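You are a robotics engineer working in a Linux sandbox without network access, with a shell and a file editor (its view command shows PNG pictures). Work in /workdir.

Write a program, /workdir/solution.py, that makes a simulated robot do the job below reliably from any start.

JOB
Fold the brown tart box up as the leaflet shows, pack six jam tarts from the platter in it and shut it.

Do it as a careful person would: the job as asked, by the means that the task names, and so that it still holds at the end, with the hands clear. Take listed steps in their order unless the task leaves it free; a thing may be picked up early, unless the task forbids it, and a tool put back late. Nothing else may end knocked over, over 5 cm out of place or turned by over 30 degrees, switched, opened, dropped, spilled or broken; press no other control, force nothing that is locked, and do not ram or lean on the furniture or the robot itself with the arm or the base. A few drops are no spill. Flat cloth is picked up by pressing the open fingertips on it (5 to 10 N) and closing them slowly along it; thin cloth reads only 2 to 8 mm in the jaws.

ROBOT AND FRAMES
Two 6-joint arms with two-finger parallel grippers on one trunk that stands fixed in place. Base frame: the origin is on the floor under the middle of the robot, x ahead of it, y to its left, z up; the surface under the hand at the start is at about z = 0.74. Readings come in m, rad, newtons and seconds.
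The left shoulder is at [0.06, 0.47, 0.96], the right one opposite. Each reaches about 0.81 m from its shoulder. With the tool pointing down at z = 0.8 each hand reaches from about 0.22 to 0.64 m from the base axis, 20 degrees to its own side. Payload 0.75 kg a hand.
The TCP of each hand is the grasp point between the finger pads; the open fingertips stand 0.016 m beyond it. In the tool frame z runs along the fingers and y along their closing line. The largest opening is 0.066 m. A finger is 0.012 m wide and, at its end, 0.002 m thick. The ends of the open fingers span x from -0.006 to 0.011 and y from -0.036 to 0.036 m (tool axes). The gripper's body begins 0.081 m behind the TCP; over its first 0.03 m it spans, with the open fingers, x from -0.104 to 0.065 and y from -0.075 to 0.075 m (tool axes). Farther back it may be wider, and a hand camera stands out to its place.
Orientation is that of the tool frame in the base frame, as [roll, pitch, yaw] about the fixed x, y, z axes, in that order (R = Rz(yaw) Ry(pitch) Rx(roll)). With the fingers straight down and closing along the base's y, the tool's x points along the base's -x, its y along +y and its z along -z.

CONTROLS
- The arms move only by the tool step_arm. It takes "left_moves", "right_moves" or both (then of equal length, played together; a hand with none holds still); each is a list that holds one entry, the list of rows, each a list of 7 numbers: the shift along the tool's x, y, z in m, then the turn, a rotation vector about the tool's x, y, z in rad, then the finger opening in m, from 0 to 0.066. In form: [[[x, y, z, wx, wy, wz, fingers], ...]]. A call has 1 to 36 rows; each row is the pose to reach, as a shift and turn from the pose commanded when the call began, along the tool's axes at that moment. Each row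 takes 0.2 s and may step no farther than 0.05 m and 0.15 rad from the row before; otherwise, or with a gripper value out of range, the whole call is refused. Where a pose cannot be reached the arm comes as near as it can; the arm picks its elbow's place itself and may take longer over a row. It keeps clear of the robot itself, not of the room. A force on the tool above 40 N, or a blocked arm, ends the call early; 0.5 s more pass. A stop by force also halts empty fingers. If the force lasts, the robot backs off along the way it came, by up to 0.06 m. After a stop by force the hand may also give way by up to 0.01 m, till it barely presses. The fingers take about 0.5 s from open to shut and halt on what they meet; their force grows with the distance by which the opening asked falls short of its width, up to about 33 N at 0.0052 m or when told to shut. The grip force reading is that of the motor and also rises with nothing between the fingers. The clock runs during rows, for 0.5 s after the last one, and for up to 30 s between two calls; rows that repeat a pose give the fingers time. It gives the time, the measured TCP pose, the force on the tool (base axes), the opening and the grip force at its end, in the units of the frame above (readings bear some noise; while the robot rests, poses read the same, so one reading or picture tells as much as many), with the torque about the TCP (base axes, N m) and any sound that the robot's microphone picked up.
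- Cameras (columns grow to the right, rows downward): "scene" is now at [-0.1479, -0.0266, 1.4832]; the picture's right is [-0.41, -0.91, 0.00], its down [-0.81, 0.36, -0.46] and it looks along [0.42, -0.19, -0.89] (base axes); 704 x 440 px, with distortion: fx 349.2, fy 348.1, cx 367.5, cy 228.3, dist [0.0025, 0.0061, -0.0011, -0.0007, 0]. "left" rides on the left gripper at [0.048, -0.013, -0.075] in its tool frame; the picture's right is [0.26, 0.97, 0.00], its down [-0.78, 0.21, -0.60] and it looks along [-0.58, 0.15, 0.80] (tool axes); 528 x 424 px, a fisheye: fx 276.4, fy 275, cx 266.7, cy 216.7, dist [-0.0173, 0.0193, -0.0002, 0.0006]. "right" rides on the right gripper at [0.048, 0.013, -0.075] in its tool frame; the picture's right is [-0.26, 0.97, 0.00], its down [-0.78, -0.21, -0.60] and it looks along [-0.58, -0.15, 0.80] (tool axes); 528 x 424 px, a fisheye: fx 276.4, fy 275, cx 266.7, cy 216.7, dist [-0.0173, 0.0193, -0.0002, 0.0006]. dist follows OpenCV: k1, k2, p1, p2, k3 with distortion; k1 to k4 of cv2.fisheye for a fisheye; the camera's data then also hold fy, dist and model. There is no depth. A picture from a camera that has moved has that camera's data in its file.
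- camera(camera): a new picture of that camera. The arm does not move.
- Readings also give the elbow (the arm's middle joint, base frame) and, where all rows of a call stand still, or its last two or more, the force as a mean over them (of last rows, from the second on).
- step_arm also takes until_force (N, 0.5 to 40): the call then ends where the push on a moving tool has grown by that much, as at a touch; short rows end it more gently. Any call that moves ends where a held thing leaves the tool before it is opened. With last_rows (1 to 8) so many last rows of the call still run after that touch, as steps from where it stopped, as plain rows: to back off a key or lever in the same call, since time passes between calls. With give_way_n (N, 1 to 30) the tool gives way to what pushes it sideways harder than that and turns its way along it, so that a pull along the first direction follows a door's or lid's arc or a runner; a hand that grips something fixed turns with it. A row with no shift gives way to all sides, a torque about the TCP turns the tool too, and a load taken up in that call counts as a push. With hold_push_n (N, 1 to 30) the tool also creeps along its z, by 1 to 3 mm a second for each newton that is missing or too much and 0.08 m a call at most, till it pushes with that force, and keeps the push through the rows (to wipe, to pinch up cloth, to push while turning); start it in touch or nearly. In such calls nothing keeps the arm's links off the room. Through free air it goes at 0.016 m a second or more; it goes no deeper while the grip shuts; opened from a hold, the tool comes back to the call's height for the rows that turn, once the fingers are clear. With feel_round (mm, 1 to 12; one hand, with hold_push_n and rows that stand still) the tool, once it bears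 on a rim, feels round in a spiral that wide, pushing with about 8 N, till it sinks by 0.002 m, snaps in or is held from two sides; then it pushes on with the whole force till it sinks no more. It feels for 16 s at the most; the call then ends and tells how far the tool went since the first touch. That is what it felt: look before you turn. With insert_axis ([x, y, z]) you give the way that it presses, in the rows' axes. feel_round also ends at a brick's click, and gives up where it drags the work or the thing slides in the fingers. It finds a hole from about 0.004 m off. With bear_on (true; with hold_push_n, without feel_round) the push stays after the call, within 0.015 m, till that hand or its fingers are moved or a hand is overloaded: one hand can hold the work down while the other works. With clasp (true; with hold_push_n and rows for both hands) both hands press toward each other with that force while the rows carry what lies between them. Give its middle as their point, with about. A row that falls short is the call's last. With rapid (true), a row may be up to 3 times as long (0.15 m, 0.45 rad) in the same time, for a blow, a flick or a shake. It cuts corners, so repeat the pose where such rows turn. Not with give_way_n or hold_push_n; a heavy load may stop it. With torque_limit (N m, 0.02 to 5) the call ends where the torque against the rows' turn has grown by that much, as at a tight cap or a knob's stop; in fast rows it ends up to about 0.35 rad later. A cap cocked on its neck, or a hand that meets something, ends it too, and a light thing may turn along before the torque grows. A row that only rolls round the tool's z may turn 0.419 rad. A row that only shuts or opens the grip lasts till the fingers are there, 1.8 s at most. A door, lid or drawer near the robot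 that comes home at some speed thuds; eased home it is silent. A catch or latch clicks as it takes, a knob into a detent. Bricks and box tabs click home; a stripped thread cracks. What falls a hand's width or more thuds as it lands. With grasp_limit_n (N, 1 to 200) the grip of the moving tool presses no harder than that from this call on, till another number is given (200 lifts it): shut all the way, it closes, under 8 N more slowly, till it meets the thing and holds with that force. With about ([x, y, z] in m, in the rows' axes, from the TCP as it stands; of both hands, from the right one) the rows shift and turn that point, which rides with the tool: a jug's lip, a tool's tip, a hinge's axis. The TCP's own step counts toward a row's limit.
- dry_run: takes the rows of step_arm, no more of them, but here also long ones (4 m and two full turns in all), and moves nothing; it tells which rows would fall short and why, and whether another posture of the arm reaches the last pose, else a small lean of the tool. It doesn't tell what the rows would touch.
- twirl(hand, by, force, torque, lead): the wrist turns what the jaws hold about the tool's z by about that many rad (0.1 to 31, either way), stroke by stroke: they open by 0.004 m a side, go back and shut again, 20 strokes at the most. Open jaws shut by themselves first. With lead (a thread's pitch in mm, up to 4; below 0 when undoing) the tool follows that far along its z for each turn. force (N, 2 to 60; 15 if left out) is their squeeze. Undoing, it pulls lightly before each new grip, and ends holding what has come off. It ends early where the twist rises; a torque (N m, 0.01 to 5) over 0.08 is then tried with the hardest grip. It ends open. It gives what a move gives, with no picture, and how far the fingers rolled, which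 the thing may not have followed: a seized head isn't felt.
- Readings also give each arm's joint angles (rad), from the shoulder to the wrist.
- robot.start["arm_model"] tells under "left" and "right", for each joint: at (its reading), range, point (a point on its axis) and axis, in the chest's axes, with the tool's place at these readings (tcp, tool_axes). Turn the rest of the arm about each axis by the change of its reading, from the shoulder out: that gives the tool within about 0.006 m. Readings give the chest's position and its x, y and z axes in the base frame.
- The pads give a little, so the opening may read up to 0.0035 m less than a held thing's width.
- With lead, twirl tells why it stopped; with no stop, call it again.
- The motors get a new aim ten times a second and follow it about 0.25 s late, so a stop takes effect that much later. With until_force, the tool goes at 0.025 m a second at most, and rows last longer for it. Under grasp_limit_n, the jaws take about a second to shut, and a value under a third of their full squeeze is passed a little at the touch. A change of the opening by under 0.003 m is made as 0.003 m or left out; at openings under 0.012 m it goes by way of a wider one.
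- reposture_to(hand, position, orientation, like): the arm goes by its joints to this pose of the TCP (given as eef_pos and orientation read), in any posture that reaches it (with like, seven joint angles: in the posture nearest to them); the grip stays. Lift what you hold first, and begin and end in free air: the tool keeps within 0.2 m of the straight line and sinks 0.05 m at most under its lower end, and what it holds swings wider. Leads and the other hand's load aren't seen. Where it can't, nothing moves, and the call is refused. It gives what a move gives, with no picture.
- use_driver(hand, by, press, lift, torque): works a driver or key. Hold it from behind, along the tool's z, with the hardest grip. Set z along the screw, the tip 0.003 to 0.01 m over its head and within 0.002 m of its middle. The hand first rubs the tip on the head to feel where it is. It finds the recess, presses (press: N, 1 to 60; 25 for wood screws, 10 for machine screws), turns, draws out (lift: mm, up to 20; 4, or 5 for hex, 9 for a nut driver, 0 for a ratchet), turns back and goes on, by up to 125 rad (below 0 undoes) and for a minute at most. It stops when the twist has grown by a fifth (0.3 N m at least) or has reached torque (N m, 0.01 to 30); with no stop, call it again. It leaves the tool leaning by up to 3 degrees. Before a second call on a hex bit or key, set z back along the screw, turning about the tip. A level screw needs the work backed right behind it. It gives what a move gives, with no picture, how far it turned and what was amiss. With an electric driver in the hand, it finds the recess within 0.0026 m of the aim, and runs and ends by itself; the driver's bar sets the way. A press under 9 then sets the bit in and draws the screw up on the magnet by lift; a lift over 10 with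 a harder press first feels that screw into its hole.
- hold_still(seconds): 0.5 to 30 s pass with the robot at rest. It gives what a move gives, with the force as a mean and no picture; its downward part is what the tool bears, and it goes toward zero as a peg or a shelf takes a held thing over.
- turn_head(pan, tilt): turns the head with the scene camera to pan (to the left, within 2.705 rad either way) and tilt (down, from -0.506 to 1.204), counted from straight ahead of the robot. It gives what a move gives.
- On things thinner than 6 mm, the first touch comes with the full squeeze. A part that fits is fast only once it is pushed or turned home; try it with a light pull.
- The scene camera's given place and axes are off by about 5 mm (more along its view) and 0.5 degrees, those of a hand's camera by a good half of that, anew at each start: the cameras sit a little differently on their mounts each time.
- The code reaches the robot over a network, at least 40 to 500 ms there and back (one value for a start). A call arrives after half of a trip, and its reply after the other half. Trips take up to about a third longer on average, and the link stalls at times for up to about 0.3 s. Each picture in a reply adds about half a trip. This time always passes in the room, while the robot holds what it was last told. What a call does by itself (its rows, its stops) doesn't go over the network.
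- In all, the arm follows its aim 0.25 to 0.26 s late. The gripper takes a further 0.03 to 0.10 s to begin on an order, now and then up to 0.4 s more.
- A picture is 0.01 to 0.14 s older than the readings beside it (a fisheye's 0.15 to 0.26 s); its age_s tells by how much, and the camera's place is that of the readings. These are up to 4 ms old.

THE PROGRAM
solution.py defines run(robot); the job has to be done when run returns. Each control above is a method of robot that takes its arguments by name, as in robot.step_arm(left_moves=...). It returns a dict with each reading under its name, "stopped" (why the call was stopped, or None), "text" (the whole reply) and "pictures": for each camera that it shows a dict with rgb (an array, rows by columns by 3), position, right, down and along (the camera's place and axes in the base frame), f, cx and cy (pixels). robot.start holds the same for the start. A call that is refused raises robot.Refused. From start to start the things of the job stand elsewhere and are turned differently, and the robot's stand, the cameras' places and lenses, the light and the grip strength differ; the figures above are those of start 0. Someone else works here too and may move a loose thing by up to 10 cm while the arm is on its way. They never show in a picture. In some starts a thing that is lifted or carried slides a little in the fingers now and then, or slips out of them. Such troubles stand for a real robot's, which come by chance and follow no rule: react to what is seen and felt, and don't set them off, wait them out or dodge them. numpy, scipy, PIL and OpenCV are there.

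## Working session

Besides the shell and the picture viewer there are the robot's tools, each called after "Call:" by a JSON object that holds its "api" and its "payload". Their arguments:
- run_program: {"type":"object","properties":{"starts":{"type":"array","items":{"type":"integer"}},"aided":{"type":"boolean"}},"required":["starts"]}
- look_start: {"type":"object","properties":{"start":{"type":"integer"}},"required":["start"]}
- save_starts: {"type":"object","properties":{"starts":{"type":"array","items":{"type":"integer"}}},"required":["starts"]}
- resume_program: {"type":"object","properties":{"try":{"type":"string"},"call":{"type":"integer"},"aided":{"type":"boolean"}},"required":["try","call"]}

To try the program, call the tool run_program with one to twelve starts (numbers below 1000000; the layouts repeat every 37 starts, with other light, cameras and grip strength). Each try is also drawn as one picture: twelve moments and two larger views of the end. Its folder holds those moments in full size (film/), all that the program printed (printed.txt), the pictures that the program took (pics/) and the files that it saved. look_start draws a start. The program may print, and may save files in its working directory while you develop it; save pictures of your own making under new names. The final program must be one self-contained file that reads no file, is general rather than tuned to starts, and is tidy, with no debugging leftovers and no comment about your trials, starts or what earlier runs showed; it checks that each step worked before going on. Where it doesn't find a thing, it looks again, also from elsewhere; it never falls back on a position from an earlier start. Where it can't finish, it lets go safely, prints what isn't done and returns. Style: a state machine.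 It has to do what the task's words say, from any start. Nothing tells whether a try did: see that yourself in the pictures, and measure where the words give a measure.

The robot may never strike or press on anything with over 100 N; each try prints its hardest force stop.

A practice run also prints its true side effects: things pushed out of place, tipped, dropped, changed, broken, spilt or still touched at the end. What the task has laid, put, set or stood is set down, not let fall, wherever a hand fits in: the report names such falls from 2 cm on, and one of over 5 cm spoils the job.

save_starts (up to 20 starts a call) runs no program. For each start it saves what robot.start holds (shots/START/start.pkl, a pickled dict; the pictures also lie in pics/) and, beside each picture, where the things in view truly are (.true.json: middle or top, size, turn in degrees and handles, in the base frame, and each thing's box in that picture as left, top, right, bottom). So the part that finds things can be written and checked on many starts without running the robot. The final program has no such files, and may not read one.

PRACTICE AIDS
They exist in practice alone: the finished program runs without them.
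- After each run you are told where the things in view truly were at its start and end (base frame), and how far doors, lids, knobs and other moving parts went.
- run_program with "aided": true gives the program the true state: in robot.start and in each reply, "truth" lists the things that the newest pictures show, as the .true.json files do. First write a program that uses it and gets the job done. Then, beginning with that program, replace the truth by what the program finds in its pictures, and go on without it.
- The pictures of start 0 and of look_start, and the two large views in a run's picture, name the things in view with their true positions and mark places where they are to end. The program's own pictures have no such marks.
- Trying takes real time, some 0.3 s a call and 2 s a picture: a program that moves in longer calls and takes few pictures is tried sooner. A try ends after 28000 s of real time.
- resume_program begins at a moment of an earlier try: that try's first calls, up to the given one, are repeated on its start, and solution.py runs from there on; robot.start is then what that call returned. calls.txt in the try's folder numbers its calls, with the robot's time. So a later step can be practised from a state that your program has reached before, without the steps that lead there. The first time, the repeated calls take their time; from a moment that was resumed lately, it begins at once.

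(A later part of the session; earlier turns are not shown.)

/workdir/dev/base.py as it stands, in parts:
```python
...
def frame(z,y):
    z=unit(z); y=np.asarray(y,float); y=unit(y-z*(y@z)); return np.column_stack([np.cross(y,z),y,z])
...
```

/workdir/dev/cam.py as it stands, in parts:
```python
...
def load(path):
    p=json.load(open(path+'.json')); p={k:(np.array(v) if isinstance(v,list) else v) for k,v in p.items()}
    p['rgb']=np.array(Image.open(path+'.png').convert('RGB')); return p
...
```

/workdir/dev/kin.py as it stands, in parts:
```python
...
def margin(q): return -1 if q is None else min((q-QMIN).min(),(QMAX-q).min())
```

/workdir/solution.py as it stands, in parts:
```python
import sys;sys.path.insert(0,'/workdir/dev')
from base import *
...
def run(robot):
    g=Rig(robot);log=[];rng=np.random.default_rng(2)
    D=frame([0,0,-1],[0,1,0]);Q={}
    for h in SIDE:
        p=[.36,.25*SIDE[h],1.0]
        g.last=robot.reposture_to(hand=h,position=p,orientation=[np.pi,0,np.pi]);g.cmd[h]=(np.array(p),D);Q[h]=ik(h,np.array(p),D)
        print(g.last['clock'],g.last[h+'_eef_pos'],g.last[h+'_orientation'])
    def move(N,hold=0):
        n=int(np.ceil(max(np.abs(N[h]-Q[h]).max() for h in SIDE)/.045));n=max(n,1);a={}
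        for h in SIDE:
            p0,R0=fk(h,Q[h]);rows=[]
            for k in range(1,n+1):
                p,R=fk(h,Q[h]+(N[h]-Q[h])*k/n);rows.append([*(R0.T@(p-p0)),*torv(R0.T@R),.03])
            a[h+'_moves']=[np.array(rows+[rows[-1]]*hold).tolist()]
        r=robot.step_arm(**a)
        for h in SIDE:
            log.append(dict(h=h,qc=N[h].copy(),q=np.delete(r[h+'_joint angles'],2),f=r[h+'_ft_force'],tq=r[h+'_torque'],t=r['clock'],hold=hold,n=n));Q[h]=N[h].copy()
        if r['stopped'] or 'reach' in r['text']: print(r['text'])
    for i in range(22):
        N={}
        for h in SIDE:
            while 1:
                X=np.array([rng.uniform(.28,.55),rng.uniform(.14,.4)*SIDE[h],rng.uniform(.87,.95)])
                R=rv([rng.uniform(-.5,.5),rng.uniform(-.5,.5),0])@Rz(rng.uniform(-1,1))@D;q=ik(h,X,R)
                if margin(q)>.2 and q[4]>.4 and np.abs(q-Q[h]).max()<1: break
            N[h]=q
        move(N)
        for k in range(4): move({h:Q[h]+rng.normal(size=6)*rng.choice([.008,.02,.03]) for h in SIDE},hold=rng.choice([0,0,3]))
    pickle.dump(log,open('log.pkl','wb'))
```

```bash
cd /workdir
cat > dev/p1_geometry.py <<'EOF'
import itertools

import cv2
import numpy as np
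from scipy.ndimage import map_coordinates
from scipy.spatial.transform import Rotation

# ---------------------------------------------------------------- geometry

MM = 0.001
DEG = np.pi / 180
EX, EY, EZ = np.eye(3)
TABLE_Z = 0.74


def unit(v):
    v = np.asarray(v, float)
    return v / (np.linalg.norm(v, axis=-1, keepdims=True) + 1e-12)


def cross(a, b):
    a, b = np.asarray(a), np.asarray(b)
    return a[..., [1, 2, 0]] * b[..., [2, 0, 1]] - a[..., [2, 0, 1]] * b[..., [1, 2, 0]]


def rot(vector):
    return cv2.Rodrigues(np.asarray(vector, float))[0]


def rotvec(matrix):
    return Rotation.from_matrix(matrix).as_rotvec()


def rot_y(a):
    c, s = np.cos(a), np.sin(a)
    return np.array([[c, 0, s], [0, 1.0, 0], [-s, 0, c]])


def rot_z(a):
    c, s = np.cos(a), np.sin(a)
    return np.array([[c, -s, 0], [s, c, 0], [0, 0, 1.0]])


def wrap(angle, period=2 * np.pi):
    return (angle + period / 2) % period - period / 2


def tool_axes(along, closing):
    """Tool orientation with the fingers along one vector, closing along another."""
    z = unit(along)
    y = unit(closing - z * (z @ closing))
    return np.column_stack([cross(y, z), y, z])


DOWN = tool_axes(-EZ, EY)

# ---------------------------------------------------------------- arm kinematics

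HANDS = ("left", "right")
SIDE = {"left": 1.0, "right": -1.0}
OTHER = {"left": "right", "right": "left"}
JOINT_MIN = np.array([-3.05, -1.81, 0.30, -3.05, -1.83, -3.05])
JOINT_MAX = np.array([3.05, 1.22, 3.10, 3.05, 2.19, 3.05])
UPPER_ARM = np.array([0.0595, 0.0, 0.3])
FOREARM = 0.3
WRIST_TO_TCP = 0.1998


def shoulder(hand):
    return np.array([0.06, 0.47 * SIDE[hand], 0.96])


def chain(hand, q):
    """TCP position and axes, then a point on each joint's axis and that axis."""
    k, top = -SIDE[hand], shoulder(hand)
    r0 = rot_z(k * q[0])
    r2 = r0 @ rot_y(q[1] + q[2])
    elbow = top + r0 @ rot_y(q[1]) @ UPPER_ARM
    wrist = elbow + r2[:, 2] * FOREARM
    r3 = r2 @ rot_z(k * q[3])
    r5 = r3 @ rot_y(q[4]) @ rot_z(k * q[5])
    points = np.array([top, top, elbow, wrist, wrist, wrist])
    axes = np.array([k * EZ, r0[:, 1], r0[:, 1], k * r2[:, 2], r3[:, 1], k * r5[:, 2]])
    return wrist + r5[:, 2] * WRIST_TO_TCP, r5, points, axes


def forward(hand, q):
    return chain(hand, q)[:2]


def inverse(hand, position, axes, like=None):
    """Joint angles for a pose, with the wrist posture nearest to `like`."""
    k = -SIDE[hand]
    w = position - axes[:, 2] * WRIST_TO_TCP - shoulder(hand)
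    a, crank = np.linalg.norm(UPPER_ARM), np.arctan2(UPPER_ARM[0], UPPER_ARM[2])
    bend = np.arccos(np.clip((w @ w - a * a - FOREARM ** 2) / (2 * a * FOREARM), -1, 1))
    yaw = np.arctan2(w[1], w[0])
    q1 = (np.arctan2(np.hypot(w[0], w[1]), w[2]) - crank
          - np.arctan2(FOREARM * np.sin(bend), a + FOREARM * np.cos(bend)))
    q2 = bend + crank
    m = (rot_z(yaw) @ rot_y(q1 + q2)).T @ axes
    options = [np.array([k * yaw, q1, q2, k * np.arctan2(s * m[1, 2], s * m[0, 2]),
                         s * np.arccos(np.clip(m[2, 2], -1, 1)),
                         k * np.arctan2(s * m[2, 1], -s * m[2, 0])]) for s in (1, -1)]
    if like is None:
        return min(options, key=lambda q: abs(q[3]))
    return min((like + wrap(q - like) for q in options), key=lambda q: abs(q - like).sum())


def joint_margin(q):
    return min((q - JOINT_MIN).min(), (JOINT_MAX - q).min())


def gravity_torque(hand, q):
    """Rough torque of the links' weight about each joint."""
    _, axes, points, joint_axes = chain(hand, q)
    masses = ((0.8, (points[1] + points[2]) / 2, 2), (0.9, 0.4 * points[2] + 0.6 * points[3], 3),
              (0.9, points[3] + 0.09 * axes[:, 2], 6))
    torque = np.zeros(6)
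    for mass, centre, joints in masses:
        torque[:joints] += (cross(centre - points, -9.8 * mass * EZ) * joint_axes).sum(1)[:joints]
    return torque

EOF
cat > dev/p2_box.py <<'EOF'
# ---------------------------------------------------------------- the box
# Box frame: origin in the middle of the floor panel, halfway through the card;
# y points to the front wall, z up.  "Far" is the +x side, "near" the -x side.

HALF_CARD = 1.5 * MM
SIDE_X, EAR_Y, FRONT_Y, TOP_Y, INNER_Y = 96.5, 98.2, 101.7, 144.7, 151.5
BACK_Y, LID_Y, FLAP_Y, WING_X = -101.6, -145.0, -338.5, 91.8


class Panel:
    """A stiff piece of the blank.  The outline is in mm, as it lies flat."""

    def __init__(self, parent, pivot, axis, outline, creases):
        self.parent = parent
        self.pivot = np.array([*pivot, 0.0]) * MM
        self.axis = np.array([*axis, 0.0])
        self.outline = np.array(outline, float) * MM
        self.creases = creases          # sides of the outline that are not cut edges


def make_panels():
    def both(half):
        return half + [(-x, y) for x, y in reversed(half)]

    panels = {
        "floor": Panel(None, (0, 0), (1, 0), both([(SIDE_X, FRONT_Y), (SIDE_X, BACK_Y)]), (0, 1, 2, 3)),
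        "front": Panel("floor", (0, FRONT_Y), (1, 0), both([(98.5, TOP_Y), (98.5, FRONT_Y)]), (1, 3)),
        "top": Panel("front", (0, TOP_Y), (1, 0), both([(94, INNER_Y), (94, TOP_Y)]), (1, 3)),
        "inner": Panel("top", (0, INNER_Y), (1, 0), both(
            [(37, 192.8), (39, 195.8), (67, 195.8), (69, 192.8), (91.3, 192.8), (94, INNER_Y)]), (5,)),
        "back": Panel("floor", (0, BACK_Y), (-1, 0), both([(SIDE_X, BACK_Y), (SIDE_X, LID_Y)]), (1, 3)),
        "lid": Panel("back", (0, LID_Y), (-1, 0), both([(WING_X, LID_Y), (WING_X, FLAP_Y)]), (0, 1, 2, 3)),
        "flap": Panel("lid", (0, FLAP_Y), (-1, 0), both([(87.6, FLAP_Y), (75.6, -373.8)]), (3,)),
    }
    for name, s in (("far", 1), ("near", -1)):
        def half(parent, pivot, axis, outline, creases):
            return Panel(parent, (s * pivot[0], pivot[1]), axis, [(s * x, y) for x, y in outline], creases)

        side = name + " side"
        panels[side] = half("floor", (SIDE_X, 0), (0, -s), [
            (SIDE_X, EAR_Y), (140, EAR_Y), (140, -EAR_Y), (SIDE_X, -EAR_Y)], (0, 2, 3))
        panels[name + " front ear"] = half(side, (119, EAR_Y), (1, 0), [
            (100, EAR_Y), (100, 154.3), (128, 154.3), (138.1, 134.3), (138.1, EAR_Y)], (4,))
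        panels[name + " back ear"] = half(side, (119, -EAR_Y), (-1, 0), [
            (100, -EAR_Y), (100, -149.6), (128, -149.6), (138.1, -129.4), (138.1, -EAR_Y)], (4,))
        panels[name + " wing"] = half("lid", (WING_X, -240), (0, -s), [
            (WING_X, -151), (102.4, -154.5), (111.9, -162.9), (127.3, -189), (127.3, -318.7),
            (WING_X, -333)], (5,))
    return panels


PANELS = make_panels()
NAMES = list(PANELS)
FOLDS = NAMES[1:]
SLOTS = [np.array([(s * 35, 92.8), (s * 71.5, 92.8), (s * 71.5, 97.2), (s * 35, 97.2)]) * MM for s in (1, -1)]


def panel_poses(origin, axes, angles):
    """For each panel the (R, t) that takes its flat coordinates to the base frame."""
    poses = {"floor": (axes, origin)}
    for name in FOLDS:
        panel = PANELS[name]
        r, t = poses[panel.parent]
        turn = rot(panel.axis * angles.get(name, 0.0))
        poses[name] = (r @ turn, t + r @ (panel.pivot - turn @ panel.pivot))
    return poses


def inside(outline, points, margin=0.0):
    """Which 2-D points lie within the convex hull of an outline, by at least a margin."""
    hull = cv2.convexHull(outline.astype(np.float32))[:, 0].astype(float)
    along = unit(np.roll(hull, -1, 0) - hull)
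    inward = along[:, ::-1] * [-1, 1]
    return (points @ inward.T - (hull * inward).sum(1) > margin).all(1)


def sample_cut_edges():
    """Points along all cut edges: panel, edge number, flat position and outward normal."""
    rings = [(name, p.outline, p.creases, 1) for name, p in PANELS.items()]
    rings += [("floor", slot, (), -1) for slot in SLOTS]
    rows, edge = [], 0
    for name, outline, creases, sense in rings:
        following = np.roll(outline, -1, 0)
        sense *= np.sign((outline[:, 0] * following[:, 1] - outline[:, 1] * following[:, 0]).sum())
        for i, (a, b) in enumerate(zip(outline, following)):
            length = np.linalg.norm(b - a)
            if i in creases or length < 4.2 * MM:
                continue
            normal = sense * unit(b - a)[::-1] * [1, -1]
            count = max(1, int(length / (4 * MM)))
            rows += [(NAMES.index(name), edge, *(a + (b - a) * (k + 0.5) / count), 0, *normal, 0)
                     for k in range(count)]
            edge += 1
    rows = np.array(rows)
    return rows[:, 0].astype(int), rows[:, 1].astype(int), rows[:, 2:5], rows[:, 5:8]


EDGE_PANEL, EDGE_NUMBER, EDGE_POINT, EDGE_NORMAL = sample_cut_edges()


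def first_hit(poses, eye, directions):
    """For rays from the eye: the distance to the nearest panel's face, and that panel."""
    best, which = np.full(len(directions), np.inf), np.full(len(directions), -1)
    for i, name in enumerate(NAMES):
        r, t = poses[name]
        start, d = (eye - t) @ r, directions @ r
        with np.errstate(divide="ignore", invalid="ignore"):
            reach = (np.sign(start[2]) * HALF_CARD - start[2]) / d[:, 2]
            spot = start[:2] + d[:, :2] * reach[:, None]
            hit = (reach > 0) & (reach < best) & inside(PANELS[name].outline, spot)
            if name == "floor":
                hit &= ~inside(SLOTS[0], spot) & ~inside(SLOTS[1], spot)
        best[hit], which[hit] = reach[hit], i
    return best, which

EOF
cat > dev/p3_vision.py <<'EOF'
# ---------------------------------------------------------------- pictures

class Picture:
    """One picture with its lens, and the maps that edges are looked for in."""

    def __init__(self, camera, data, joints=None, tool=None):
        self.camera, self.joints = camera, joints
        self.rgb = np.asarray(data["rgb"])
        self.focal = np.array([data["f"], data["fy"]])
        self.centre = np.array([data["cx"], data["cy"]])
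        self.dist = np.asarray(data["dist"], float)
        self.fisheye = data["model"] == "fisheye"
        self.eye = np.asarray(data["position"], float)
        u, _, vt = np.linalg.svd(np.column_stack([data["right"], data["down"], data["along"]]))
        self.axes = u @ vt
        if tool is None:
            self.mount = (self.eye, self.axes)
        else:
            self.mount = (tool[1].T @ (self.eye - tool[0]), tool[1].T @ self.axes)
        smooth = cv2.GaussianBlur(self.rgb.astype(np.float32), (0, 0), 0.7) + 6
        self.light = np.log(smooth[..., :2].mean(2))
        self.warmth = np.log(smooth[..., 0] / smooth[..., 1])
        dark = (smooth.max(2) < 0.42 * np.percentile(smooth.max(2), 85)).astype(np.uint8)
        dark = cv2.morphologyEx(dark, cv2.MORPH_OPEN, np.ones((5, 5), np.uint8))
        self.clear = 1.0 - cv2.dilate(dark, np.ones((5, 5), np.uint8))

    def project(self, points):
        c = (np.asarray(points, float) - self.eye) @ self.axes
        d = self.dist
        if self.fisheye:
            r = np.hypot(c[..., 0], c[..., 1]) + 1e-12
            angle = np.minimum(np.arctan2(r, c[..., 2]), 1.6)
            a2 = angle ** 2
            xy = c[..., :2] * (angle * (1 + a2 * (d[0] + a2 * (d[1] + a2 * (d[2] + a2 * d[3])))) / r)[..., None]
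        else:
            x, y = np.moveaxis(c[..., :2] / np.maximum(c[..., 2:], 1e-3), -1, 0)
            r2 = x * x + y * y
            k = 1 + r2 * (d[0] + r2 * (d[1] + r2 * d[4]))
            xy = np.stack([x * k + 2 * d[2] * x * y + d[3] * (r2 + 2 * x * x),
                           y * k + d[2] * (r2 + 2 * y * y) + 2 * d[3] * x * y], -1)
        return xy * self.focal + self.centre

    def rays(self, pixels):
        matrix = np.array([[self.focal[0], 0, self.centre[0]], [0, self.focal[1], self.centre[1]], [0, 0, 1]])
        undistort = cv2.fisheye.undistortPoints if self.fisheye else cv2.undistortPoints
        flat = undistort(np.asarray(pixels, float).reshape(-1, 1, 2), matrix, self.dist).reshape(-1, 2)
        return unit(np.c_[flat, np.ones(len(flat))] @ self.axes.T)

    def plan_view(self, layer, xs, ys, z):
        """A map of the picture as seen from straight above; rows follow xs, columns ys."""
        grid = np.stack([*np.meshgrid(xs, ys, indexing="ij"), np.full((len(xs), len(ys)), z)], -1)
        pixels = self.project(grid).astype(np.float32)
        return cv2.remap(layer, pixels[..., 0], pixels[..., 1], cv2.INTER_LINEAR)


def read_map(layer, pixels):
    return map_coordinates(layer, [pixels[..., 1], pixels[..., 0]], order=1, cval=0.0)


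def find_flat_blank(picture):
    """Place and turn of the flat blank, by matching its outline; and how well it matches."""
    step = 4 * MM
    xs, ys = np.arange(-0.1, 1.1, step), np.arange(-1.1, 0.8, step)
    seen = picture.plan_view(picture.clear.astype(np.float32), xs, ys, TABLE_Z) > 0.99
    warmth = picture.plan_view(picture.warmth, xs, ys, TABLE_Z)
    light = picture.plan_view(picture.light, xs, ys, TABLE_Z)
    bench = seen & ((xs > 0.25) & (xs < 0.65))[:, None] & (abs(ys + 0.15) < 0.55)
    table_warmth = np.percentile(warmth[bench], 25)
    table = seen & (warmth < table_warmth + 0.12)
    card = seen & (abs(warmth - table_warmth - 0.32) < 0.17) & (light > np.median(light[table & bench]) - 0.25)
    evidence = (card.astype(np.float32) - table)
    best, size = (-np.inf, None, None), 104
    for yaw in np.arange(-180, 180, 3) * DEG:
        shape = np.zeros((2 * size + 1, 2 * size + 1), np.uint8)
        for panel in PANELS.values():
            corners = (panel.outline @ rot_z(yaw)[:2, :2].T / step + size)[:, ::-1]
            cv2.fillPoly(shape, [np.round(corners * 8).astype(np.int32)], 1, shift=3)
        pattern = 2.0 * shape - cv2.dilate(shape, np.ones((11, 11), np.uint8))
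        score = cv2.filter2D(evidence, -1, (pattern / abs(pattern).sum()).astype(np.float32),
                             borderType=cv2.BORDER_CONSTANT)
        i, j = np.unravel_index(score.argmax(), score.shape)
        if score[i, j] > best[0]:
            best = (float(score[i, j]), np.array([xs[i], ys[j]]), yaw)
    return best


# ---------------------------------------------------------------- the estimate

SCENE = slice(0, 6)
OFFSETS = {"left": slice(6, 12), "right": slice(20, 26)}
FLEX = {"left": slice(12, 14), "right": slice(26, 28)}
MOUNT = {"left": slice(14, 20), "right": slice(28, 34)}
BOX = slice(34, 40)
ANGLE = {name: 40 + i for i, name in enumerate(FOLDS)}
STATES = 40 + len(FOLDS)


class Estimate:
    """A Kalman filter over the cameras' and joints' errors, the box's pose and its folds."""

    def __init__(self):
        self.x = np.zeros(STATES)
        spread = np.full(STATES, 1e-4)
        spread[SCENE] = [6 * MM] * 3 + [0.6 * DEG] * 3
        for hand in HANDS:
            spread[OFFSETS[hand]] = np.array([1.5, 1, 1, 4, 2, 2]) * DEG
            spread[FLEX[hand]] = 0.05 * DEG
            self.x[FLEX[hand]] = np.array([0.01, -0.12]) * DEG
            spread[MOUNT[hand]] = [2.5 * MM] * 3 + [0.3 * DEG] * 3
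        self.cov = np.diag(spread ** 2)
        self.x[BOX][2] = TABLE_Z + HALF_CARD

    # -- the arms and cameras

    def joint_error(self, hand, q):
        error = self.x[OFFSETS[hand]].copy()
        error[1:3] += self.x[FLEX[hand]] * gravity_torque(hand, q)[1:3]
        return error

    def true_joints(self, hand, reading):
        return reading + self.joint_error(hand, reading)

    def reading_for(self, hand, q):
        return q - self.joint_error(hand, q - self.x[OFFSETS[hand]])

    def place_camera(self, picture, jitter=np.zeros(6)):
        """Sets the picture's true pose; returns how its shift and turn follow the states."""
        follow = np.zeros((6, STATES))
        eye, axes = picture.mount
        if picture.camera == "scene":
            eye, axes = eye + self.x[SCENE][:3], rot(self.x[SCENE][3:]) @ axes
            follow[:, SCENE] = np.eye(6)
        else:
            hand = picture.camera
            tcp, tool, points, joint_axes = chain(hand, self.true_joints(hand, picture.joints))
            mount = self.x[MOUNT[hand]]
            eye, axes = tcp + tool @ (eye + mount[:3]), tool @ rot(mount[3:]) @ axes
            jacobian = np.r_[cross(joint_axes, eye - points).T, joint_axes.T]
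            follow[:, OFFSETS[hand]] = jacobian
            follow[:, FLEX[hand]] = (jacobian * gravity_torque(hand, picture.joints))[:, 1:3]
            follow[:, MOUNT[hand]] = np.kron(np.eye(2), tool)
        picture.eye, picture.axes = eye + jitter[:3], rot(jitter[3:]) @ axes
        return follow

    # -- the box

    @property
    def origin(self):
        return self.x[BOX][:3].copy()

    @property
    def yaw(self):
        return self.x[BOX][5]

    @property
    def axes(self):
        return rot([*self.x[BOX][3:5], 0]) @ rot_z(self.yaw)

    def angle(self, fold):
        return self.x[ANGLE[fold]]

    def poses(self, **angles):
        return panel_poses(self.origin, self.axes, {name: self.angle(name) for name in FOLDS})

    def forget(self, index, value, spread):
        self.x[index] = value
        self.cov[index, :] = self.cov[:, index] = 0
        self.cov[index, index] = spread ** 2

    def put_box(self, xy, yaw, spread, turn_spread):
        for k, value, s in ((0, xy[0], spread), (1, xy[1], spread), (5, yaw, turn_spread)):
            self.forget(BOX.start + k, value, s)

    def loosen_box(self, shift, turn):
        for k, s in ((0, shift), (1, shift), (5, turn)):
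            self.cov[BOX.start + k, BOX.start + k] += s * s

    # -- fitting the model to a picture

    def visible_edges(self, picture):
        """The model's cut-edge points that the picture should show."""
        poses = self.poses()
        turn = np.array([poses[name][0] for name in NAMES])[EDGE_PANEL]
        shift = np.array([poses[name][1] for name in NAMES])[EDGE_PANEL]
        points = np.einsum("nij,nj->ni", turn, EDGE_POINT) + shift
        outward = np.einsum("nij,nj->ni", turn, EDGE_NORMAL)
        face = turn[:, :, 2] * np.sign(((picture.eye - points) * turn[:, :, 2]).sum(1))[:, None]
        points = points + face * HALF_CARD
        distance = np.linalg.norm(points - picture.eye, axis=1)
        pixels = picture.project(points)
        normal = unit(picture.project(points + cross(outward, face) * MM) - pixels)[:, ::-1] * [1, -1]
        scale = ((picture.project(points + outward * MM) - pixels) * normal).sum(1)
        normal *= np.sign(scale)[:, None]
        rim = ((picture.project(points - 2 * face * HALF_CARD) - pixels) * normal).sum(1)
        seen = (read_map(picture.clear, pixels) > 0.99) & (abs(scale) > 0.15 * picture.focal[0] * MM / distance)
        seen &= first_hit(poses, picture.eye, unit(points - picture.eye))[0] > distance - 2 * MM
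        index = np.flatnonzero(seen)
        beyond = picture.rays(pixels[index] + normal[index] * (np.maximum(rim[index], 0) + 3)[:, None]) \
            if len(index) else np.zeros((0, 3))
        behind = first_hit(poses, picture.eye, beyond)[1]
        return dict(index=index, points=points[index], pixels=pixels[index], normal=normal[index],
                    rim=rim[index], behind=behind, distance=distance[index])

    def edge_jacobian(self, picture, edges, follow):
        """How far each edge point moves along its normal, in pixels, per state and per jitter."""
        points, poses = edges["points"], self.poses()
        base = picture.project(points)
        slope = np.stack([((picture.project(points + 1e-5 * e) - base) * edges["normal"]).sum(1) / 1e-5
                          for e in np.eye(3)], 1)
        by_camera = -np.c_[slope, cross(points - picture.eye, slope)]
        jacobian = by_camera @ follow
        jacobian[:, BOX] = np.c_[slope, cross(points - self.origin, slope)]
        for i, name in enumerate(NAMES):
            rows = EDGE_PANEL[edges["index"]] == i
            while name != "floor":
                (r, t), panel = poses[name], PANELS[name]
                jacobian[rows, ANGLE[name]] = cross(points[rows] - t - r @ panel.pivot, slope[rows]) @ r @ panel.axis
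                name = panel.parent
        return np.c_[jacobian, by_camera]

    @staticmethod
    def edge_strength(picture, edges, offsets):
        """How much the picture looks like each edge point, at offsets along its normal."""
        normal = edges["normal"][:, None]
        pixels = edges["pixels"][:, None] + normal * offsets[..., None]

        def drop(layer, before, after):
            return read_map(layer, pixels - before * normal) - read_map(layer, pixels + after * normal)

        rim = np.clip(edges["rim"], 0, 12)[:, None, None]
        cooler = drop(picture.warmth, 1.2, 1.2 + rim)
        darker = drop(picture.light, 1.0, 1.0)
        over_table = np.where(edges["rim"][:, None] > 1.2, np.minimum(cooler, 0.8 * darker), cooler) / 0.2
        over_card = np.where(edges["rim"][:, None] > 0.8, darker, abs(darker)) / 0.3
        strength = np.where(edges["behind"][:, None] < 0, over_table, over_card)
        clear = np.minimum(read_map(picture.clear, pixels - 2 * normal), read_map(picture.clear, pixels + 2 * normal))
        return np.maximum(strength, 0) * (clear > 0.99)

    def fit(self, picture, rounds=8):
        """Updates the estimate from a picture.  Returns the share of edge points that were found."""
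        jitter_spread = np.array([0.5 * MM] * 3 + [0.15 * DEG] * 3) * (0.3 if picture.camera == "scene" else 1)
        prior_x = np.r_[self.x, np.zeros(6)]
        prior = np.zeros((STATES + 6, STATES + 6))
        prior[:STATES, :STATES], prior[STATES:, STATES:] = self.cov, np.diag(jitter_spread ** 2)
        prior_information = np.linalg.inv(prior)
        x, cov, share = prior_x.copy(), prior, 0.0
        for k in range(rounds):
            follow = self.place_camera(picture, x[STATES:])
            edges = self.visible_edges(picture)
            if len(edges["index"]) < 12:
                break
            jacobian = self.edge_jacobian(picture, edges, follow)
            expected = np.sqrt(((jacobian @ prior) * jacobian).sum(1))
            window = np.clip(np.minimum(2.5 * expected, 60) * 0.55 ** k, 2.5, None)
            offsets = np.linspace(-1, 1, int(np.clip(4 * window.max(), 21, 161)))[None] * window[:, None]
            strength = self.edge_strength(picture, edges, offsets)
            best = (np.minimum(strength, 0.8) + 0.2 * strength - 0.3 * (offsets / window[:, None]) ** 2).argmax(1)
            rows = np.arange(len(best))
            found = (strength[rows, best] > 0.3) & (best > 0) & (best < offsets.shape[1] - 1)
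            miss = offsets[rows, best]
            numbers = EDGE_NUMBER[edges["index"]]
            noise = np.hypot(0.3, 0.3 * MM * picture.focal[0] / edges["distance"])
            weight = found / noise ** 2 / np.maximum(1, np.bincount(numbers, found)[numbers] / 4)
            step = np.zeros(len(x))
            for _ in range(4):
                robust = weight / (1 + ((miss - jacobian @ step) / (0.35 * window)) ** 2) ** 2
                information = prior_information + jacobian.T @ (jacobian * robust[:, None])
                step = np.linalg.solve(information, jacobian.T @ (robust * miss) + prior_information @ (prior_x - x))
            x, cov = x + step, np.linalg.inv(information)
            self.x = x[:STATES].copy()
            picture.matched = found & (abs(miss - jacobian @ step) < 1.5)
            picture.edges, share = edges, picture.matched.mean()
        self.cov = (cov[:STATES, :STATES] + cov[:STATES, :STATES].T) / 2
        self.place_camera(picture, x[STATES:])
        return share

EOF
cat > dev/lib.py <<'EOF'
import glob,pickle,json,sys,os
for _f in sorted(glob.glob('/workdir/dev/p[0-9]*_*.py')): exec(compile(open(_f).read(),_f,'exec'))
np.set_printoptions(precision=2,suppress=True,linewidth=200)
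def rpy(o): return Rotation.from_euler('xyz',o).as_matrix()
def overlay(pic,s=2):
    im=cv2.resize(pic.rgb,None,fx=s,fy=s,interpolation=cv2.INTER_CUBIC)
    if hasattr(pic,'edges'):
        for u,m in zip(pic.edges['pixels'],pic.matched): cv2.circle(im,tuple(int(round(a)) for a in (u+.5)*s-.5),1,(0,0,255) if m else (255,0,0),-1)
    return im
def grid(ims,cols,out='/tmp/m.png'):
    h=max(i.shape[0] for i in ims);w=max(i.shape[1] for i in ims);W=np.zeros((h*((len(ims)+cols-1)//cols),w*cols,3),np.uint8)
    for k,i in enumerate(ims): W[h*(k//cols):h*(k//cols)+i.shape[0],w*(k%cols):w*(k%cols)+i.shape[1]]=i
    cv2.imwrite(out,W[...,::-1])
EOF
cat > /tmp/t1.py <<'EOF'
import sys;sys.path.insert(0,'/workdir/dev')
from lib import *
import time
def startpics(s):
    P=[Picture('scene',s['pictures']['scene'])]
    for h in ('right','left'): P.append(Picture(h,s['pictures'][h],np.delete(s[h+'_joint angles'],2),(np.array(s[h+'_eef_pos']),rpy(s[h+'_orientation']))))
    return P
for i in range(37):
    s=pickle.load(open(f'/workdir/shots/{i}/start.pkl','rb'));P=startpics(s);t0=time.time()
    b=[t for c in('scene','right') for t in json.load(open(f'/workdir/shots/{i}/pics/000_{c}.true.json'))['things'] if t['name']=='brown tart box'][0]
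    sc,xy,yaw=find_flat_blank(P[0]);e=Estimate();e.put_box(xy,yaw,.012,.04)
    sh=[e.fit(p) for p in P]
    print(i,round(sc,2),(xy-b['centre'][:2])*1e3,(e.origin-b['centre'])[:2]*1e3,round(wrap(e.yaw/DEG-b['yaw']+180,360),1),np.array(sh),round(time.time()-t0,1))
EOF
python3 /tmp/t1.py
```

```text
0 0.7 [ 3. 11.] [-3.13 -1.09] 0.0 [0.59 0.72 0.93] 1.0
1 0.92 [5. 5.] [-2.34 -2.04] 0.3 [0.84 0.71 0.85] 1.0
2 0.96 [12.  8.] [7.17 0.99] 0.4 [0.86 0.97 0.8 ] 1.0
3 0.93 [1. 6.] [-0.15  7.11] -0.3 [0.82 0.97 0.84] 1.0
4 0.82 [11. -3.] [ 2.09 -4.  ] 0.0 [0.8  0.84 0.87] 1.0
5 0.97 [-5.  2.] [0.85 0.29] 0.1 [0.89 0.94 0.94] 1.0
6 0.96 [10.  6.] [-3.07 -2.37] -0.3 [0.94 0.92 0.18] 1.0
7 0.87 [ 0. -7.] [-1.38 -7.99] -0.5 [0.78 0.99 0.87] 1.0
8 0.97 [ 6. 12.] [0.99 5.76] 1.0 [0.9  0.96 0.96] 1.0
9 0.93 [3. 4.] [-0.87 -0.04] 0.6 [0.93 0.91 0.9 ] 1.0
10 0.85 [3. 3.] [-0.69 -4.04] 0.6 [0.82 0.99 0.93] 1.0
11 0.78 [18.  1.] [ 20.49 -22.84] -1.0 [0.76 0.99 0.17] 1.0
12 0.7 [-9. -2.] [-1.22  5.07] 0.7 [0.77 0.73 0.1 ] 1.0
13 0.9 [-1. -3.] [-1.75 -5.77] -0.9 [0.93 0.91 0.77] 1.0
14 0.85 [ 2. -1.] [-4.04  2.93] -0.1 [0.71 0.97 0.96] 0.9
15 0.9 [-1.  2.] [-2.84 15.72] 1.0 [0.87 0.97 0.06] 1.0
16 0.85 [-2.  0.] [-3.5   7.22] 0.3 [0.77 0.95 0.77] 0.9
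17 0.91 [2. 3.] [1.66 4.84] 0.3 [0.89 0.97 0.87] 1.0
18 0.86 [ 3. -5.] [ 10.86 -10.11] -1.4 [0.75 0.9  0.21] 1.0
19 0.93 [0. 8.] [6.14 1.87] 0.7 [0.84 0.98 0.9 ] 1.0
20 0.84 [8. 3.] [ 23.35 -52.46] -1.8 [0.76 0.85 0.26] 1.0
21 0.74 [  4. -15.] [1.41 0.67] -0.5 [0.6  0.76 0.93] 1.0
22 0.94 [ 5. -6.] [ 7.76 -0.09] 0.4 [0.88 0.99 0.9 ] 1.0
23 0.89 [ 8. -3.] [0.8  5.49] 0.4 [0.91 0.94 0.33] 1.0
24 0.9 [10. -5.] [2.77 3.18] 0.4 [0.75 0.85 0.97] 1.0
25 0.95 [0. 4.] [0.13 0.92] 0.3 [0.93 0.99 0.96] 1.0
26 0.78 [-1.  0.] [ 5.33 -1.51] -0.1 [0.76 0.28 0.19] 1.0
27 0.62 [ 6. -2.] [-1.08  2.2 ] 0.1 [0.61 0.97 0.28] 1.0
28 0.95 [13.  4.] [-1.38 -6.28] -0.6 [0.85 0.89 0.2 ] 1.0
29 0.88 [11. -4.] [ 4.8  -2.63] -0.1 [0.79 0.83 0.95] 1.1
30 0.97 [  5. -12.] [2.8  3.02] 1.2 [0.88 0.96 0.37] 1.1
31 0.8 [-5.  6.] [-124.98   40.58] 15.4 [0.79 0.98 0.06] 1.0
32 0.51 [ 4. -8.] [5.17 3.62] 0.2 [0.59 0.94 0.94] 1.0
33 0.59 [5. 2.] [ 1.54 -3.54] 0.5 [0.7  0.82 0.91] 1.1
34 0.76 [ 11. -21.] [ 0.78 -5.88] 0.4 [0.6  0.95 0.94] 1.0
35 0.87 [9. 2.] [-1.45 -0.22] 0.1 [0.88 0.84 0.94] 1.1
36 0.94 [2. 6.] [-1.51  6.59] 0.9 [0.83 0.93 0.04] 1.2
```

```bash
cd /workdir; python3 - <<'EOF'
s=open('dev/p3_vision.py').read()
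s=s.replace('''    def fit(self, picture, rounds=8):
        """Updates the estimate from a picture.  Returns the share of edge points that were found."""
''','''    def fit(self, picture, least=0.5, rounds=8):
        """Updates the estimate from a picture that shows at least that share of the model's edges."""
''')
s=s.replace('''        self.cov = (cov[:STATES, :STATES] + cov[:STATES, :STATES].T) / 2
        self.place_camera(picture, x[STATES:])
        return share
''','''        if share < least:
            x, cov = prior_x, prior
        self.x = x[:STATES].copy()
        self.cov = (cov[:STATES, :STATES] + cov[:STATES, :STATES].T) / 2
        self.place_camera(picture, x[STATES:])
        return share
''')
open('dev/p3_vision.py','w').write(s)
EOF
cat > dev/p4_motion.py <<'EOF'
# ---------------------------------------------------------------- moving the arms

OPEN = 0.066
TIP = 0.016                                 # the fingertips beyond the TCP
SAG = np.array([0, 0.145, 0.13, 0.65, 0.5, 0]) * DEG            # per N m of weight
PLAY = np.array([0.3, 0.22, 0.28, 0.13, 0.12, 0.28]) * DEG      # half the dead band of friction
PLAY_BY_LOAD = np.array([0, 0.065, 0.05, 0, 0, 0]) * DEG
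MOST_ROWS = 36


class Trouble(Exception):
    """A step didn't work."""


class Arm:
    """What is known of one arm: readings, the pose it aims at, and the command that gets it there."""

    def __init__(self, hand, estimate, reply):
        self.hand, self.estimate = hand, estimate
        self.read(reply)
        self.grip = OPEN
        self.slack = np.zeros(6)        # where the joints stand in their dead bands
        self.bias = np.zeros(6)         # what the model of sag and friction misses here
        self.aim = self.joints.copy()
        self.command = self.joints - SAG * gravity_torque(hand, self.joints)

    def read(self, reply):
        hand = self.hand
        self.tool_reading = (np.array(reply[hand + "_eef_pos"]),
                             Rotation.from_euler("xyz", reply[hand + "_orientation"]).as_matrix())
        rough = np.delete(reply[hand + "_joint angles"], 2)
        fine = inverse(hand, *self.tool_reading, rough)
        self.joints = fine if abs(fine - rough).max() < 0.005 else rough
        self.force = np.array(reply.get(hand + "_mean force", reply[hand + "_ft_force"]))
        self.width = reply[hand + "_grip_width"]
        self.squeeze = reply[hand + "_gripper_force"]

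    @property
    def true_joints(self):
        return self.estimate.true_joints(self.hand, self.joints)

    @property
    def pose(self):
        """Where the TCP truly is."""
        return forward(self.hand, self.true_joints)

    @property
    def aimed_joints(self):
        return self.estimate.true_joints(self.hand, self.aim)

    @property
    def aimed_pose(self):
        return forward(self.hand, self.aimed_joints)

    def restart(self):
        """After a stop the robot takes the place it has got to as its command."""
        self.aim, self.slack = self.joints.copy(), np.zeros(6)
        self.command = self.joints - SAG * gravity_torque(self.hand, self.joints) + self.bias

    def commands(self, path):
        """Commands, with sag and friction made up for, for a list of (true joints, opening)."""
        result = []
        for q, grip in path:
            aim = self.estimate.reading_for(self.hand, q)
            load = gravity_torque(self.hand, aim)
            band = PLAY + PLAY_BY_LOAD * abs(load)
            self.slack = np.clip(self.slack + 8 * (aim - self.aim), -band, band)
            self.bias *= np.exp(-abs(aim - self.aim).max() / 0.8)
            self.aim, self.grip = aim, self.grip if grip is None else float(np.clip(grip, 0, OPEN))
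            result.append((aim - SAG * load + self.slack + self.bias, self.grip))
        return result

    def correct(self):
        """Learns from how far the joints are off their aims; only for an arm that touches nothing."""
        error = self.aim - self.joints
        band = PLAY + PLAY_BY_LOAD * abs(gravity_torque(self.hand, self.aim))
        off = abs(error) > np.array([0.05, 0.05, 0.07, 0.15, 0.12, 0.25]) * DEG
        onward = self.slack * np.sign(error) > 0.8 * band
        self.bias += off * error * np.where(onward, 1.0, 0.5)
        self.slack = np.where(off, np.sign(error) * band, self.slack)

    def rows(self, commands):
        position, axes = forward(self.hand, self.command)
        result = []
        for q, grip in commands:
            p, r = forward(self.hand, q)
            result.append([*map(float, axes.T @ (p - position)), *map(float, rotvec(axes.T @ r)), grip])
        self.command = commands[-1][0]
        return [result]

    def line(self, position, axes=None, grip=None, step=0.03, turn=0.1, start=None):
        """A straight path to a pose, as true joints."""
        q = self.aimed_joints if start is None else start
        p0, r0 = forward(self.hand, q)
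        spin = np.zeros(3) if axes is None else rotvec(r0.T @ axes)
        count = max(1, int(np.ceil(max(np.linalg.norm(position - p0) / step, np.linalg.norm(spin) / turn))))
        return self.through([(p0 + (position - p0) * k / count, r0 @ rot(spin * k / count), grip)
                             for k in range(1, count + 1)], q)

    def through(self, poses, start=None):
        """A path through (position, axes, opening), as true joints."""
        q, path = self.aimed_joints if start is None else start, []
        for position, axes, grip in poses:
            q = inverse(self.hand, position, axes, q)
            if joint_margin(q) < 0:
                raise Trouble(f"the {self.hand} hand can't reach {np.round(position, 3)}")
            path.append((q, grip))
        return path

    def swing(self, goal, grip=None, start=None):
        """A path that is straight in the joints."""
        q = self.aimed_joints if start is None else start
        poses = [forward(self.hand, q + (goal - q) * t) for t in np.linspace(0, 1, 21)]
        pace = max(max(np.linalg.norm(b[0] - a[0]) / 0.036, np.linalg.norm(rotvec(a[1].T @ b[1])) / 0.115)
                   for a, b in zip(poses, poses[1:]))
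        count = max(1, int(np.ceil(max(20 * pace, abs(goal - q).max() / 0.15))))
        return [(q + (goal - q) * k / count, grip) for k in range(1, count + 1)]


class Rig:
    """The robot: both arms, the cameras and the estimate that they feed."""

    def __init__(self, robot):
        self.robot = robot
        self.estimate = Estimate()
        self.arms = {hand: Arm(hand, self.estimate, robot.start) for hand in HANDS}
        self.heard = ""

    def take(self, reply):
        for arm in self.arms.values():
            arm.read(reply)
        self.reply = reply
        self.heard += reply["text"]
        return reply

    def play(self, paths, rest=0, **options):
        """Plays paths of one or both hands together.  Returns why the robot stopped, if it did."""
        length = max(len(path) for path in paths.values()) + rest
        paths = {hand: path + path[-1:] * (length - len(path)) for hand, path in paths.items()}
        first = 0
        while first < length:
            count = self.rows_that_fit(paths, first, length)
            moves = {hand + "_moves": self.arms[hand].rows(self.arms[hand].commands(path[first:first + count]))
                     for hand, path in paths.items()}
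            reply = self.take(self.robot.step_arm(**moves, **options))
            if reply["stopped"] or "out of reach" in reply["text"]:
                for hand in paths:
                    self.arms[hand].restart()
                return reply["stopped"] or "out of reach"
            first += count
        return None

    @staticmethod
    def rows_that_fit(paths, first, length):
        count = min(MOST_ROWS, length - first)
        for hand, path in paths.items():
            start = forward(hand, path[first][0])[1]
            for k in range(count):
                if np.linalg.norm(rotvec(start.T @ forward(hand, path[first + k][0])[1])) > 2.5:
                    count = k
                    break
        return count

    def settle(self, hand, within=0.8 * MM, tries=4):
        """Brings a free hand to its aim."""
        arm = self.arms[hand]
        for _ in range(tries):
            if np.linalg.norm(arm.pose[0] - arm.aimed_pose[0]) < within:
                return
            arm.correct()
            self.play({hand: [(arm.aimed_joints, None)]}, rest=1)

    def reposture(self, hand, q):
        """Goes to a posture by the joints, which also makes the command known exactly."""
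        arm = self.arms[hand]
        arm.bias[:] = 0
        command = arm.commands([(q, None)])[0][0]
        position, axes = forward(hand, command)
        self.take(self.robot.reposture_to(
            hand=hand, position=position.tolist(), like=np.insert(command, 2, 0).tolist(),
            orientation=Rotation.from_matrix(axes).as_euler("xyz").tolist()))
        arm.command = command

    def picture(self, camera):
        data = self.robot.camera(camera=camera)["pictures"][camera]
        if camera == "scene":
            picture = Picture(camera, data)
        else:
            self.take(self.robot.hold_still(seconds=0.5))
            arm = self.arms[camera]
            picture = Picture(camera, data, arm.joints, arm.tool_reading)
        self.estimate.place_camera(picture)
        return picture

EOF
cat > dev/dbg.py <<'EOF'
from lib import *
import time
class Spy:
    """Wraps the robot: counts calls, keeps truth."""
    def __init__(s,robot,n=0): s._r=robot;s.n=n;s.start=robot.start;s.Refused=robot.Refused;s.truth={};s.note(robot.start)
    def note(s,r):
        for t in r.get('truth') or []: s.truth[t['name'].replace('brown tart box ','')]=t
        s.fresh=[t['name'].replace('brown tart box ','') for t in r.get('truth') or []]
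    def __getattr__(s,k):
        f=getattr(s._r,k)
        def g(**a):
            r=f(**a);s.n+=1;s.note(r)
            ex=[l for l in r['text'].split('\n') if any(w in l for w in('sound','click','thud','stopped','reach','heard'))]
            if ex: print('   !',s.n,k,ex)
            return r
        return g
TN={'left side':'far side','right side':'near side','left front ear':'far front ear','right front ear':'near front ear','left back ear':'far back ear','right back ear':'near back ear','front wall':'front','wall top':'top','inner wall':'inner','back wall':'back','lid':'lid','lid flap':'flap','left lid wing':'far wing','right lid wing':'near wing'}
def truth(spy):
    s=' '.join(f"{TN[k]}={spy.truth[k]['now']:.0f}" for k in spy.fresh if k in TN)
    if 'brown tart box' in spy.fresh: b=spy.truth['brown tart box'];s+=f" box={b['centre']} {wrap(b['yaw']-180,360)} tilt {b['tilt']}"
    return s
def save(rig,tag=''):
    spy=rig.robot;rig.robot=None
    pickle.dump(rig,open(f'state_{spy.n}.pkl','wb'));rig.robot=spy
    print(f'== saved {tag} at call {spy.n}')
def restore(robot,run,n):
    rig=pickle.load(open(f'/workdir/runs/{run}/state_{n}.pkl','rb'));rig.robot=Spy(robot,n);return rig
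def keep(rig,pic,tag):
    cv2.imwrite(f'o{rig.robot.n:03d}_{tag}.png',overlay(pic)[...,::-1])
EOF
cat > dev/ex.py <<'EOF'
from dbg import *
def cam_pose(hand,eye,target,up):
    """tool pose that puts the camera at eye with target at picture's upper middle"""
    s=-SIDE[hand];v=unit([-0.2,-0.15*s,0.9]);d=unit(target-eye)
    A=tool_axes(v,EY);B=tool_axes(d,up);R=B@A.T
    return eye-R@np.array([.048,.013*s,-.075]),R
def calibrate(rig):
    e=rig.estimate
    rig.reposture('left',inverse('left',np.array([.33,.40,1.05]),DOWN))
    rig.reposture('right',inverse('right',np.array([.45,-.55,1.08]),DOWN))
    p=rig.picture('scene');sc,xy,yaw=find_flat_blank(p);e.put_box(xy,yaw,.012,.04);print(sc,e.fit(p))
    h='right';a=rig.arms[h]
    for eye,tg,tw in(((0,-.1,.3),(0,-.08,0),0),((-.1,.08,.2),(0,.06,0),.6),((.08,-.0,.17),(0,.04,0),-.6),((-.05,-.25,.2),(0,-.2,0),1.3),((0.0,-.1,.2),(0,.0,0),-1.2)):
        P,R=cam_pose(h,e.origin+e.axes@eye,e.origin+e.axes@tg,rot_z(tw)@EY)
        q=inverse(h,P,R,a.aimed_joints)
        rig.play({h:a.swing(q)});p=rig.picture(h);sh=e.fit(p)
        print(round(sh,2),len(p.matched),e.x[OFFSETS[h]]/DEG,e.x[MOUNT[h]][:3]/MM,e.origin/MM,round(e.yaw/DEG,2),(a.pose[0]-a.aimed_pose[0])/MM)
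    print(truth(rig.robot))
EOF
cat > solution.py <<'EOF'
import sys;sys.path.insert(0,'/workdir/dev')
from ex import *
def run(robot):
    rig=Rig(Spy(robot));calibrate(rig);save(rig)
    e=rig.estimate;L,Rr=rig.arms['left'],rig.arms['right']
    T=np.array([.38,-.03,.95]);out=[]
    rig.play({'right':Rr.swing(inverse('right',T,DOWN),.02)})
    P,R=cam_pose('left',T+[0,.19,.03],T+[0,0,.03],-EX*-1)
    print(P,R,inverse('left',P,R))
    R=tool_axes(unit([0,-.6,-.8]),EX);P=T+[0,.13,-.03]
    rig.play({'left':L.swing(inverse('left',P,R))})
    for yaw,g in((0,.02),(np.pi/2,.02),(np.pi/2,0.066),(np.pi/2,0),(-np.pi/2,.03)):
        rig.play({'right':Rr.line(T,rot_z(yaw)@DOWN,g)},rest=3);rig.settle('right')
        print((Rr.pose[0]-T)/MM)
        p=rig.picture('left');out.append((p,Rr.pose,Rr.width))
    pickle.dump(out,open('fing.pkl','wb'))
EOF
```

```text
(no output)
```

Call:
{"api": "run_program", "payload": {"starts": [2], "aided": true}}

```text
start 2: the program crashed; ended at 72 s after 47 calls; force stops 0; side effects: none; picture: runs/010_start2/film.png
truly, at the start (base frame, m): brown tart box middle [0.364, -0.248, 0.741], turned -178.0 degrees; jam tart middle [0.324, 0.174, 0.761], turned 148.0 degrees; brown tart box inside top [0.364, -0.249, 0.743], turned -178.0 degrees; jam tart middle [0.498, 0.214, 0.761], turned 138.0 degrees; jam tart middle [0.432, 0.111, 0.761], turned 108.0 degrees; jam tart middle [0.513, 0.132, 0.761], turned 150.0 degrees; jam tart middle [0.408, 0.195, 0.761], turned 125.0 degrees; jam tart middle [0.341, 0.089, 0.761], turned -176.0 degrees; brown tart box wall top middle [0.358, -0.1, 0.741], turned to 0.0 degrees (shut 90.0, open 0.0); brown tart box front wall middle [0.359, -0.124, 0.741], turned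 to -0.0 degrees (shut 90.0, open 0.0); brown tart box inner wall middle [0.357, -0.075, 0.741], turned to 0.0 degrees (shut 90.0, open 0.0); brown tart box right front ear middle [0.241, -0.127, 0.741], turned to 0.0 degrees (shut 90.0, open 0.0); brown tart box left front ear middle [0.477, -0.117, 0.741], turned to 0.0 degrees (shut 90.0, open 0.0); brown tart box right side middle [0.246, -0.253, 0.741], turned to 0.0 degrees (shut 90.0, open 0.0); platter middle [0.419, 0.152, 0.745], turned 104.0 degrees; brown tart box left side middle [0.482, -0.243, 0.741], turned to 0.0 degrees (shut 90.0, open 0.0)
truly, at the end (base frame, m): brown tart box middle [0.364, -0.248, 0.741], turned -178.0 degrees; jam tart middle [0.324, 0.174, 0.761], turned 148.0 degrees; brown tart box inside top [0.364, -0.249, 0.743], turned -178.0 degrees; jam tart middle [0.432, 0.111, 0.761], turned 108.0 degrees; jam tart middle [0.513, 0.132, 0.761], turned 150.0 degrees; jam tart middle [0.408, 0.195, 0.761], turned 125.0 degrees; jam tart middle [0.341, 0.089, 0.761], turned -176.0 degrees; platter middle [0.419, 0.152, 0.745], turned 104.0 degrees; brown tart box left front ear middle [0.477, -0.117, 0.741], turned to 0.0 degrees (shut 90.0, open 0.0); brown tart box left side middle [0.482, -0.243, 0.741], turned to 0.0 degrees (shut 90.0, open 0.0); brown tart box inner wall middle [0.357, -0.075, 0.741], turned to 0.0 degrees (shut 90.0, open 0.0); brown tart box front wall middle [0.359, -0.124, 0.741], turned to -0.0 degrees (shut 90.0, open 0.0); brown tart box wall top middle [0.358, -0.1, 0.741], turned to 0.0 degrees (shut 90.0, open 0.0); brown tart box left back ear middle [0.487, -0.365, 0.741], turned to 0.0 degrees (shut 90.0, open 0.0); brown tart box right front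 ear middle [0.241, -0.127, 0.741], turned to 0.0 degrees (shut 90.0, open 0.0); brown tart box back wall middle [0.369, -0.371, 0.741], turned to -0.0 degrees (shut 90.0, open 0.0)
truly, parts that move: brown tart box wall top turns from 90 (shut) to 0 (open) degrees: 0 at the start, 0 to 0 on the way, 0 at the end; brown tart box front wall turns from 90 (shut) to 0 (open) degrees: -0 at the start, -0 to -0 on the way, -0 at the end; brown tart box inner wall turns from 90 (shut) to 0 (open) degrees: 0 at the start, 0 to 0 on the way, 0 at the end; brown tart box right front ear turns from 90 (shut) to 0 (open) degrees: 0 at the start, 0 to 0 on the way, 0 at the end; brown tart box left front ear turns from 90 (shut) to 0 (open) degrees: 0 at the start, 0 to 0 on the way, 0 at the end; brown tart box right side turns from 90 (shut) to 0 (open) degrees: 0 at the start, 0 to 0 on the way, 0 at the end; brown tart box left side turns from 90 (shut) to 0 (open) degrees: 0 at the start, 0 to 0 on the way, 0 at the end; brown tart box back wall turns from 90 (shut) to 0 (open) degrees: -0 at the start, -0 to -0 on the way, -0 at the end
621468926
0.96 310 [ 1.68  0.39  0.01 -2.72 -3.05 -2.59] [-0.14  0.02  1.15] [ 369.88 -245.36  741.5 ] 2.45 [-0.14  1.22 -2.4 ]
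1.0 267 [ 1.44  0.29 -0.23 -2.47 -2.75 -2.77] [-1.5  -1.48  2.63] [ 371.3  -247.32  741.51] 2.54 [-3.13  0.75 -0.51]
1.0 283 [ 1.55  0.33 -0.23 -2.79 -2.44 -2.66] [-4.49 -0.78  2.75] [ 373.59 -245.76  741.5 ] 2.65 [-0.25  0.27 -0.62]
0.99 307 [ 1.6   0.3  -0.01 -2.83 -2.38 -2.56] [-5.66 -0.68  2.99] [ 373.46 -245.8   741.51] 2.65 [-1.01  1.38  0.93]
0.93 266 [ 1.53  0.1  -0.19 -2.96 -2.25 -2.69] [-5.39 -0.4   3.46] [ 373.53 -246.31  741.51] 2.65 [ 2.04 -0.46  0.82]
back=-0 far back ear=0 near back ear=0 far side=0 lid=0 near side=0 far wing=0 near wing=0 box=[0.364, -0.248, 0.741] 2.0 tilt 0
== saved  at call 18
[0.38 0.08 1.01] [[ 0.03  0.99 -0.16]
 [ 0.21 -0.16 -0.96]
 [-0.98  0.   -0.22]] [ 0.52  0.34  1.83 -1.55 -1.15  1.01]
[-0.09 -0.59  0.27]
   ! 29 step_arm ['stopped in row 2 (right hand): the arm was blocked (hand on the other arm); the commanded pose is now the measured one']
[ 17.28 -12.24  -1.41]
   ! 35 step_arm ['stopped in row 2 (right hand): the arm was blocked (hand on the other arm); the commanded pose is now the measured one']
[ 16.53 -10.71  -4.14]
   ! 42 step_arm ['stopped in row 2 (right hand): the arm was blocked (hand on the other arm); the commanded pose is now the measured one']
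[13.84 -8.2  -2.68]
Traceback (most recent call last):
  File "solution.py", line 13, in run
    rig.play({'right':Rr.line(T,rot_z(yaw)@DOWN,g)},rest=3);rig.settle('right')
                                                            ~~~~~~~~~~^^^^^^^^^
  File "/workdir/dev/p4_motion.py", line 171, in settle
    self.play({hand: [(arm.aimed_joints, None)]}, rest=1)
    ~~~~~~~~~^^^^^^^^^^^^^^^^^^^^^^^^^^^^^^^^^^^^^^^^^^^^
  File "/workdir/dev/p4_motion.py", line 145, in play
    reply = self.take(self.robot.step_arm(**moves, **options))
                      ~~~~~~~~~~~~~~~~~~~^^^^^^^^^^^^^^^^^^^^
  File "/workdir/dev/dbg.py", line 12, in g
    r=f(**a);s.n+=1;s.note(r)
Refused: row 1 steps farther than a row can; nothing moved
```

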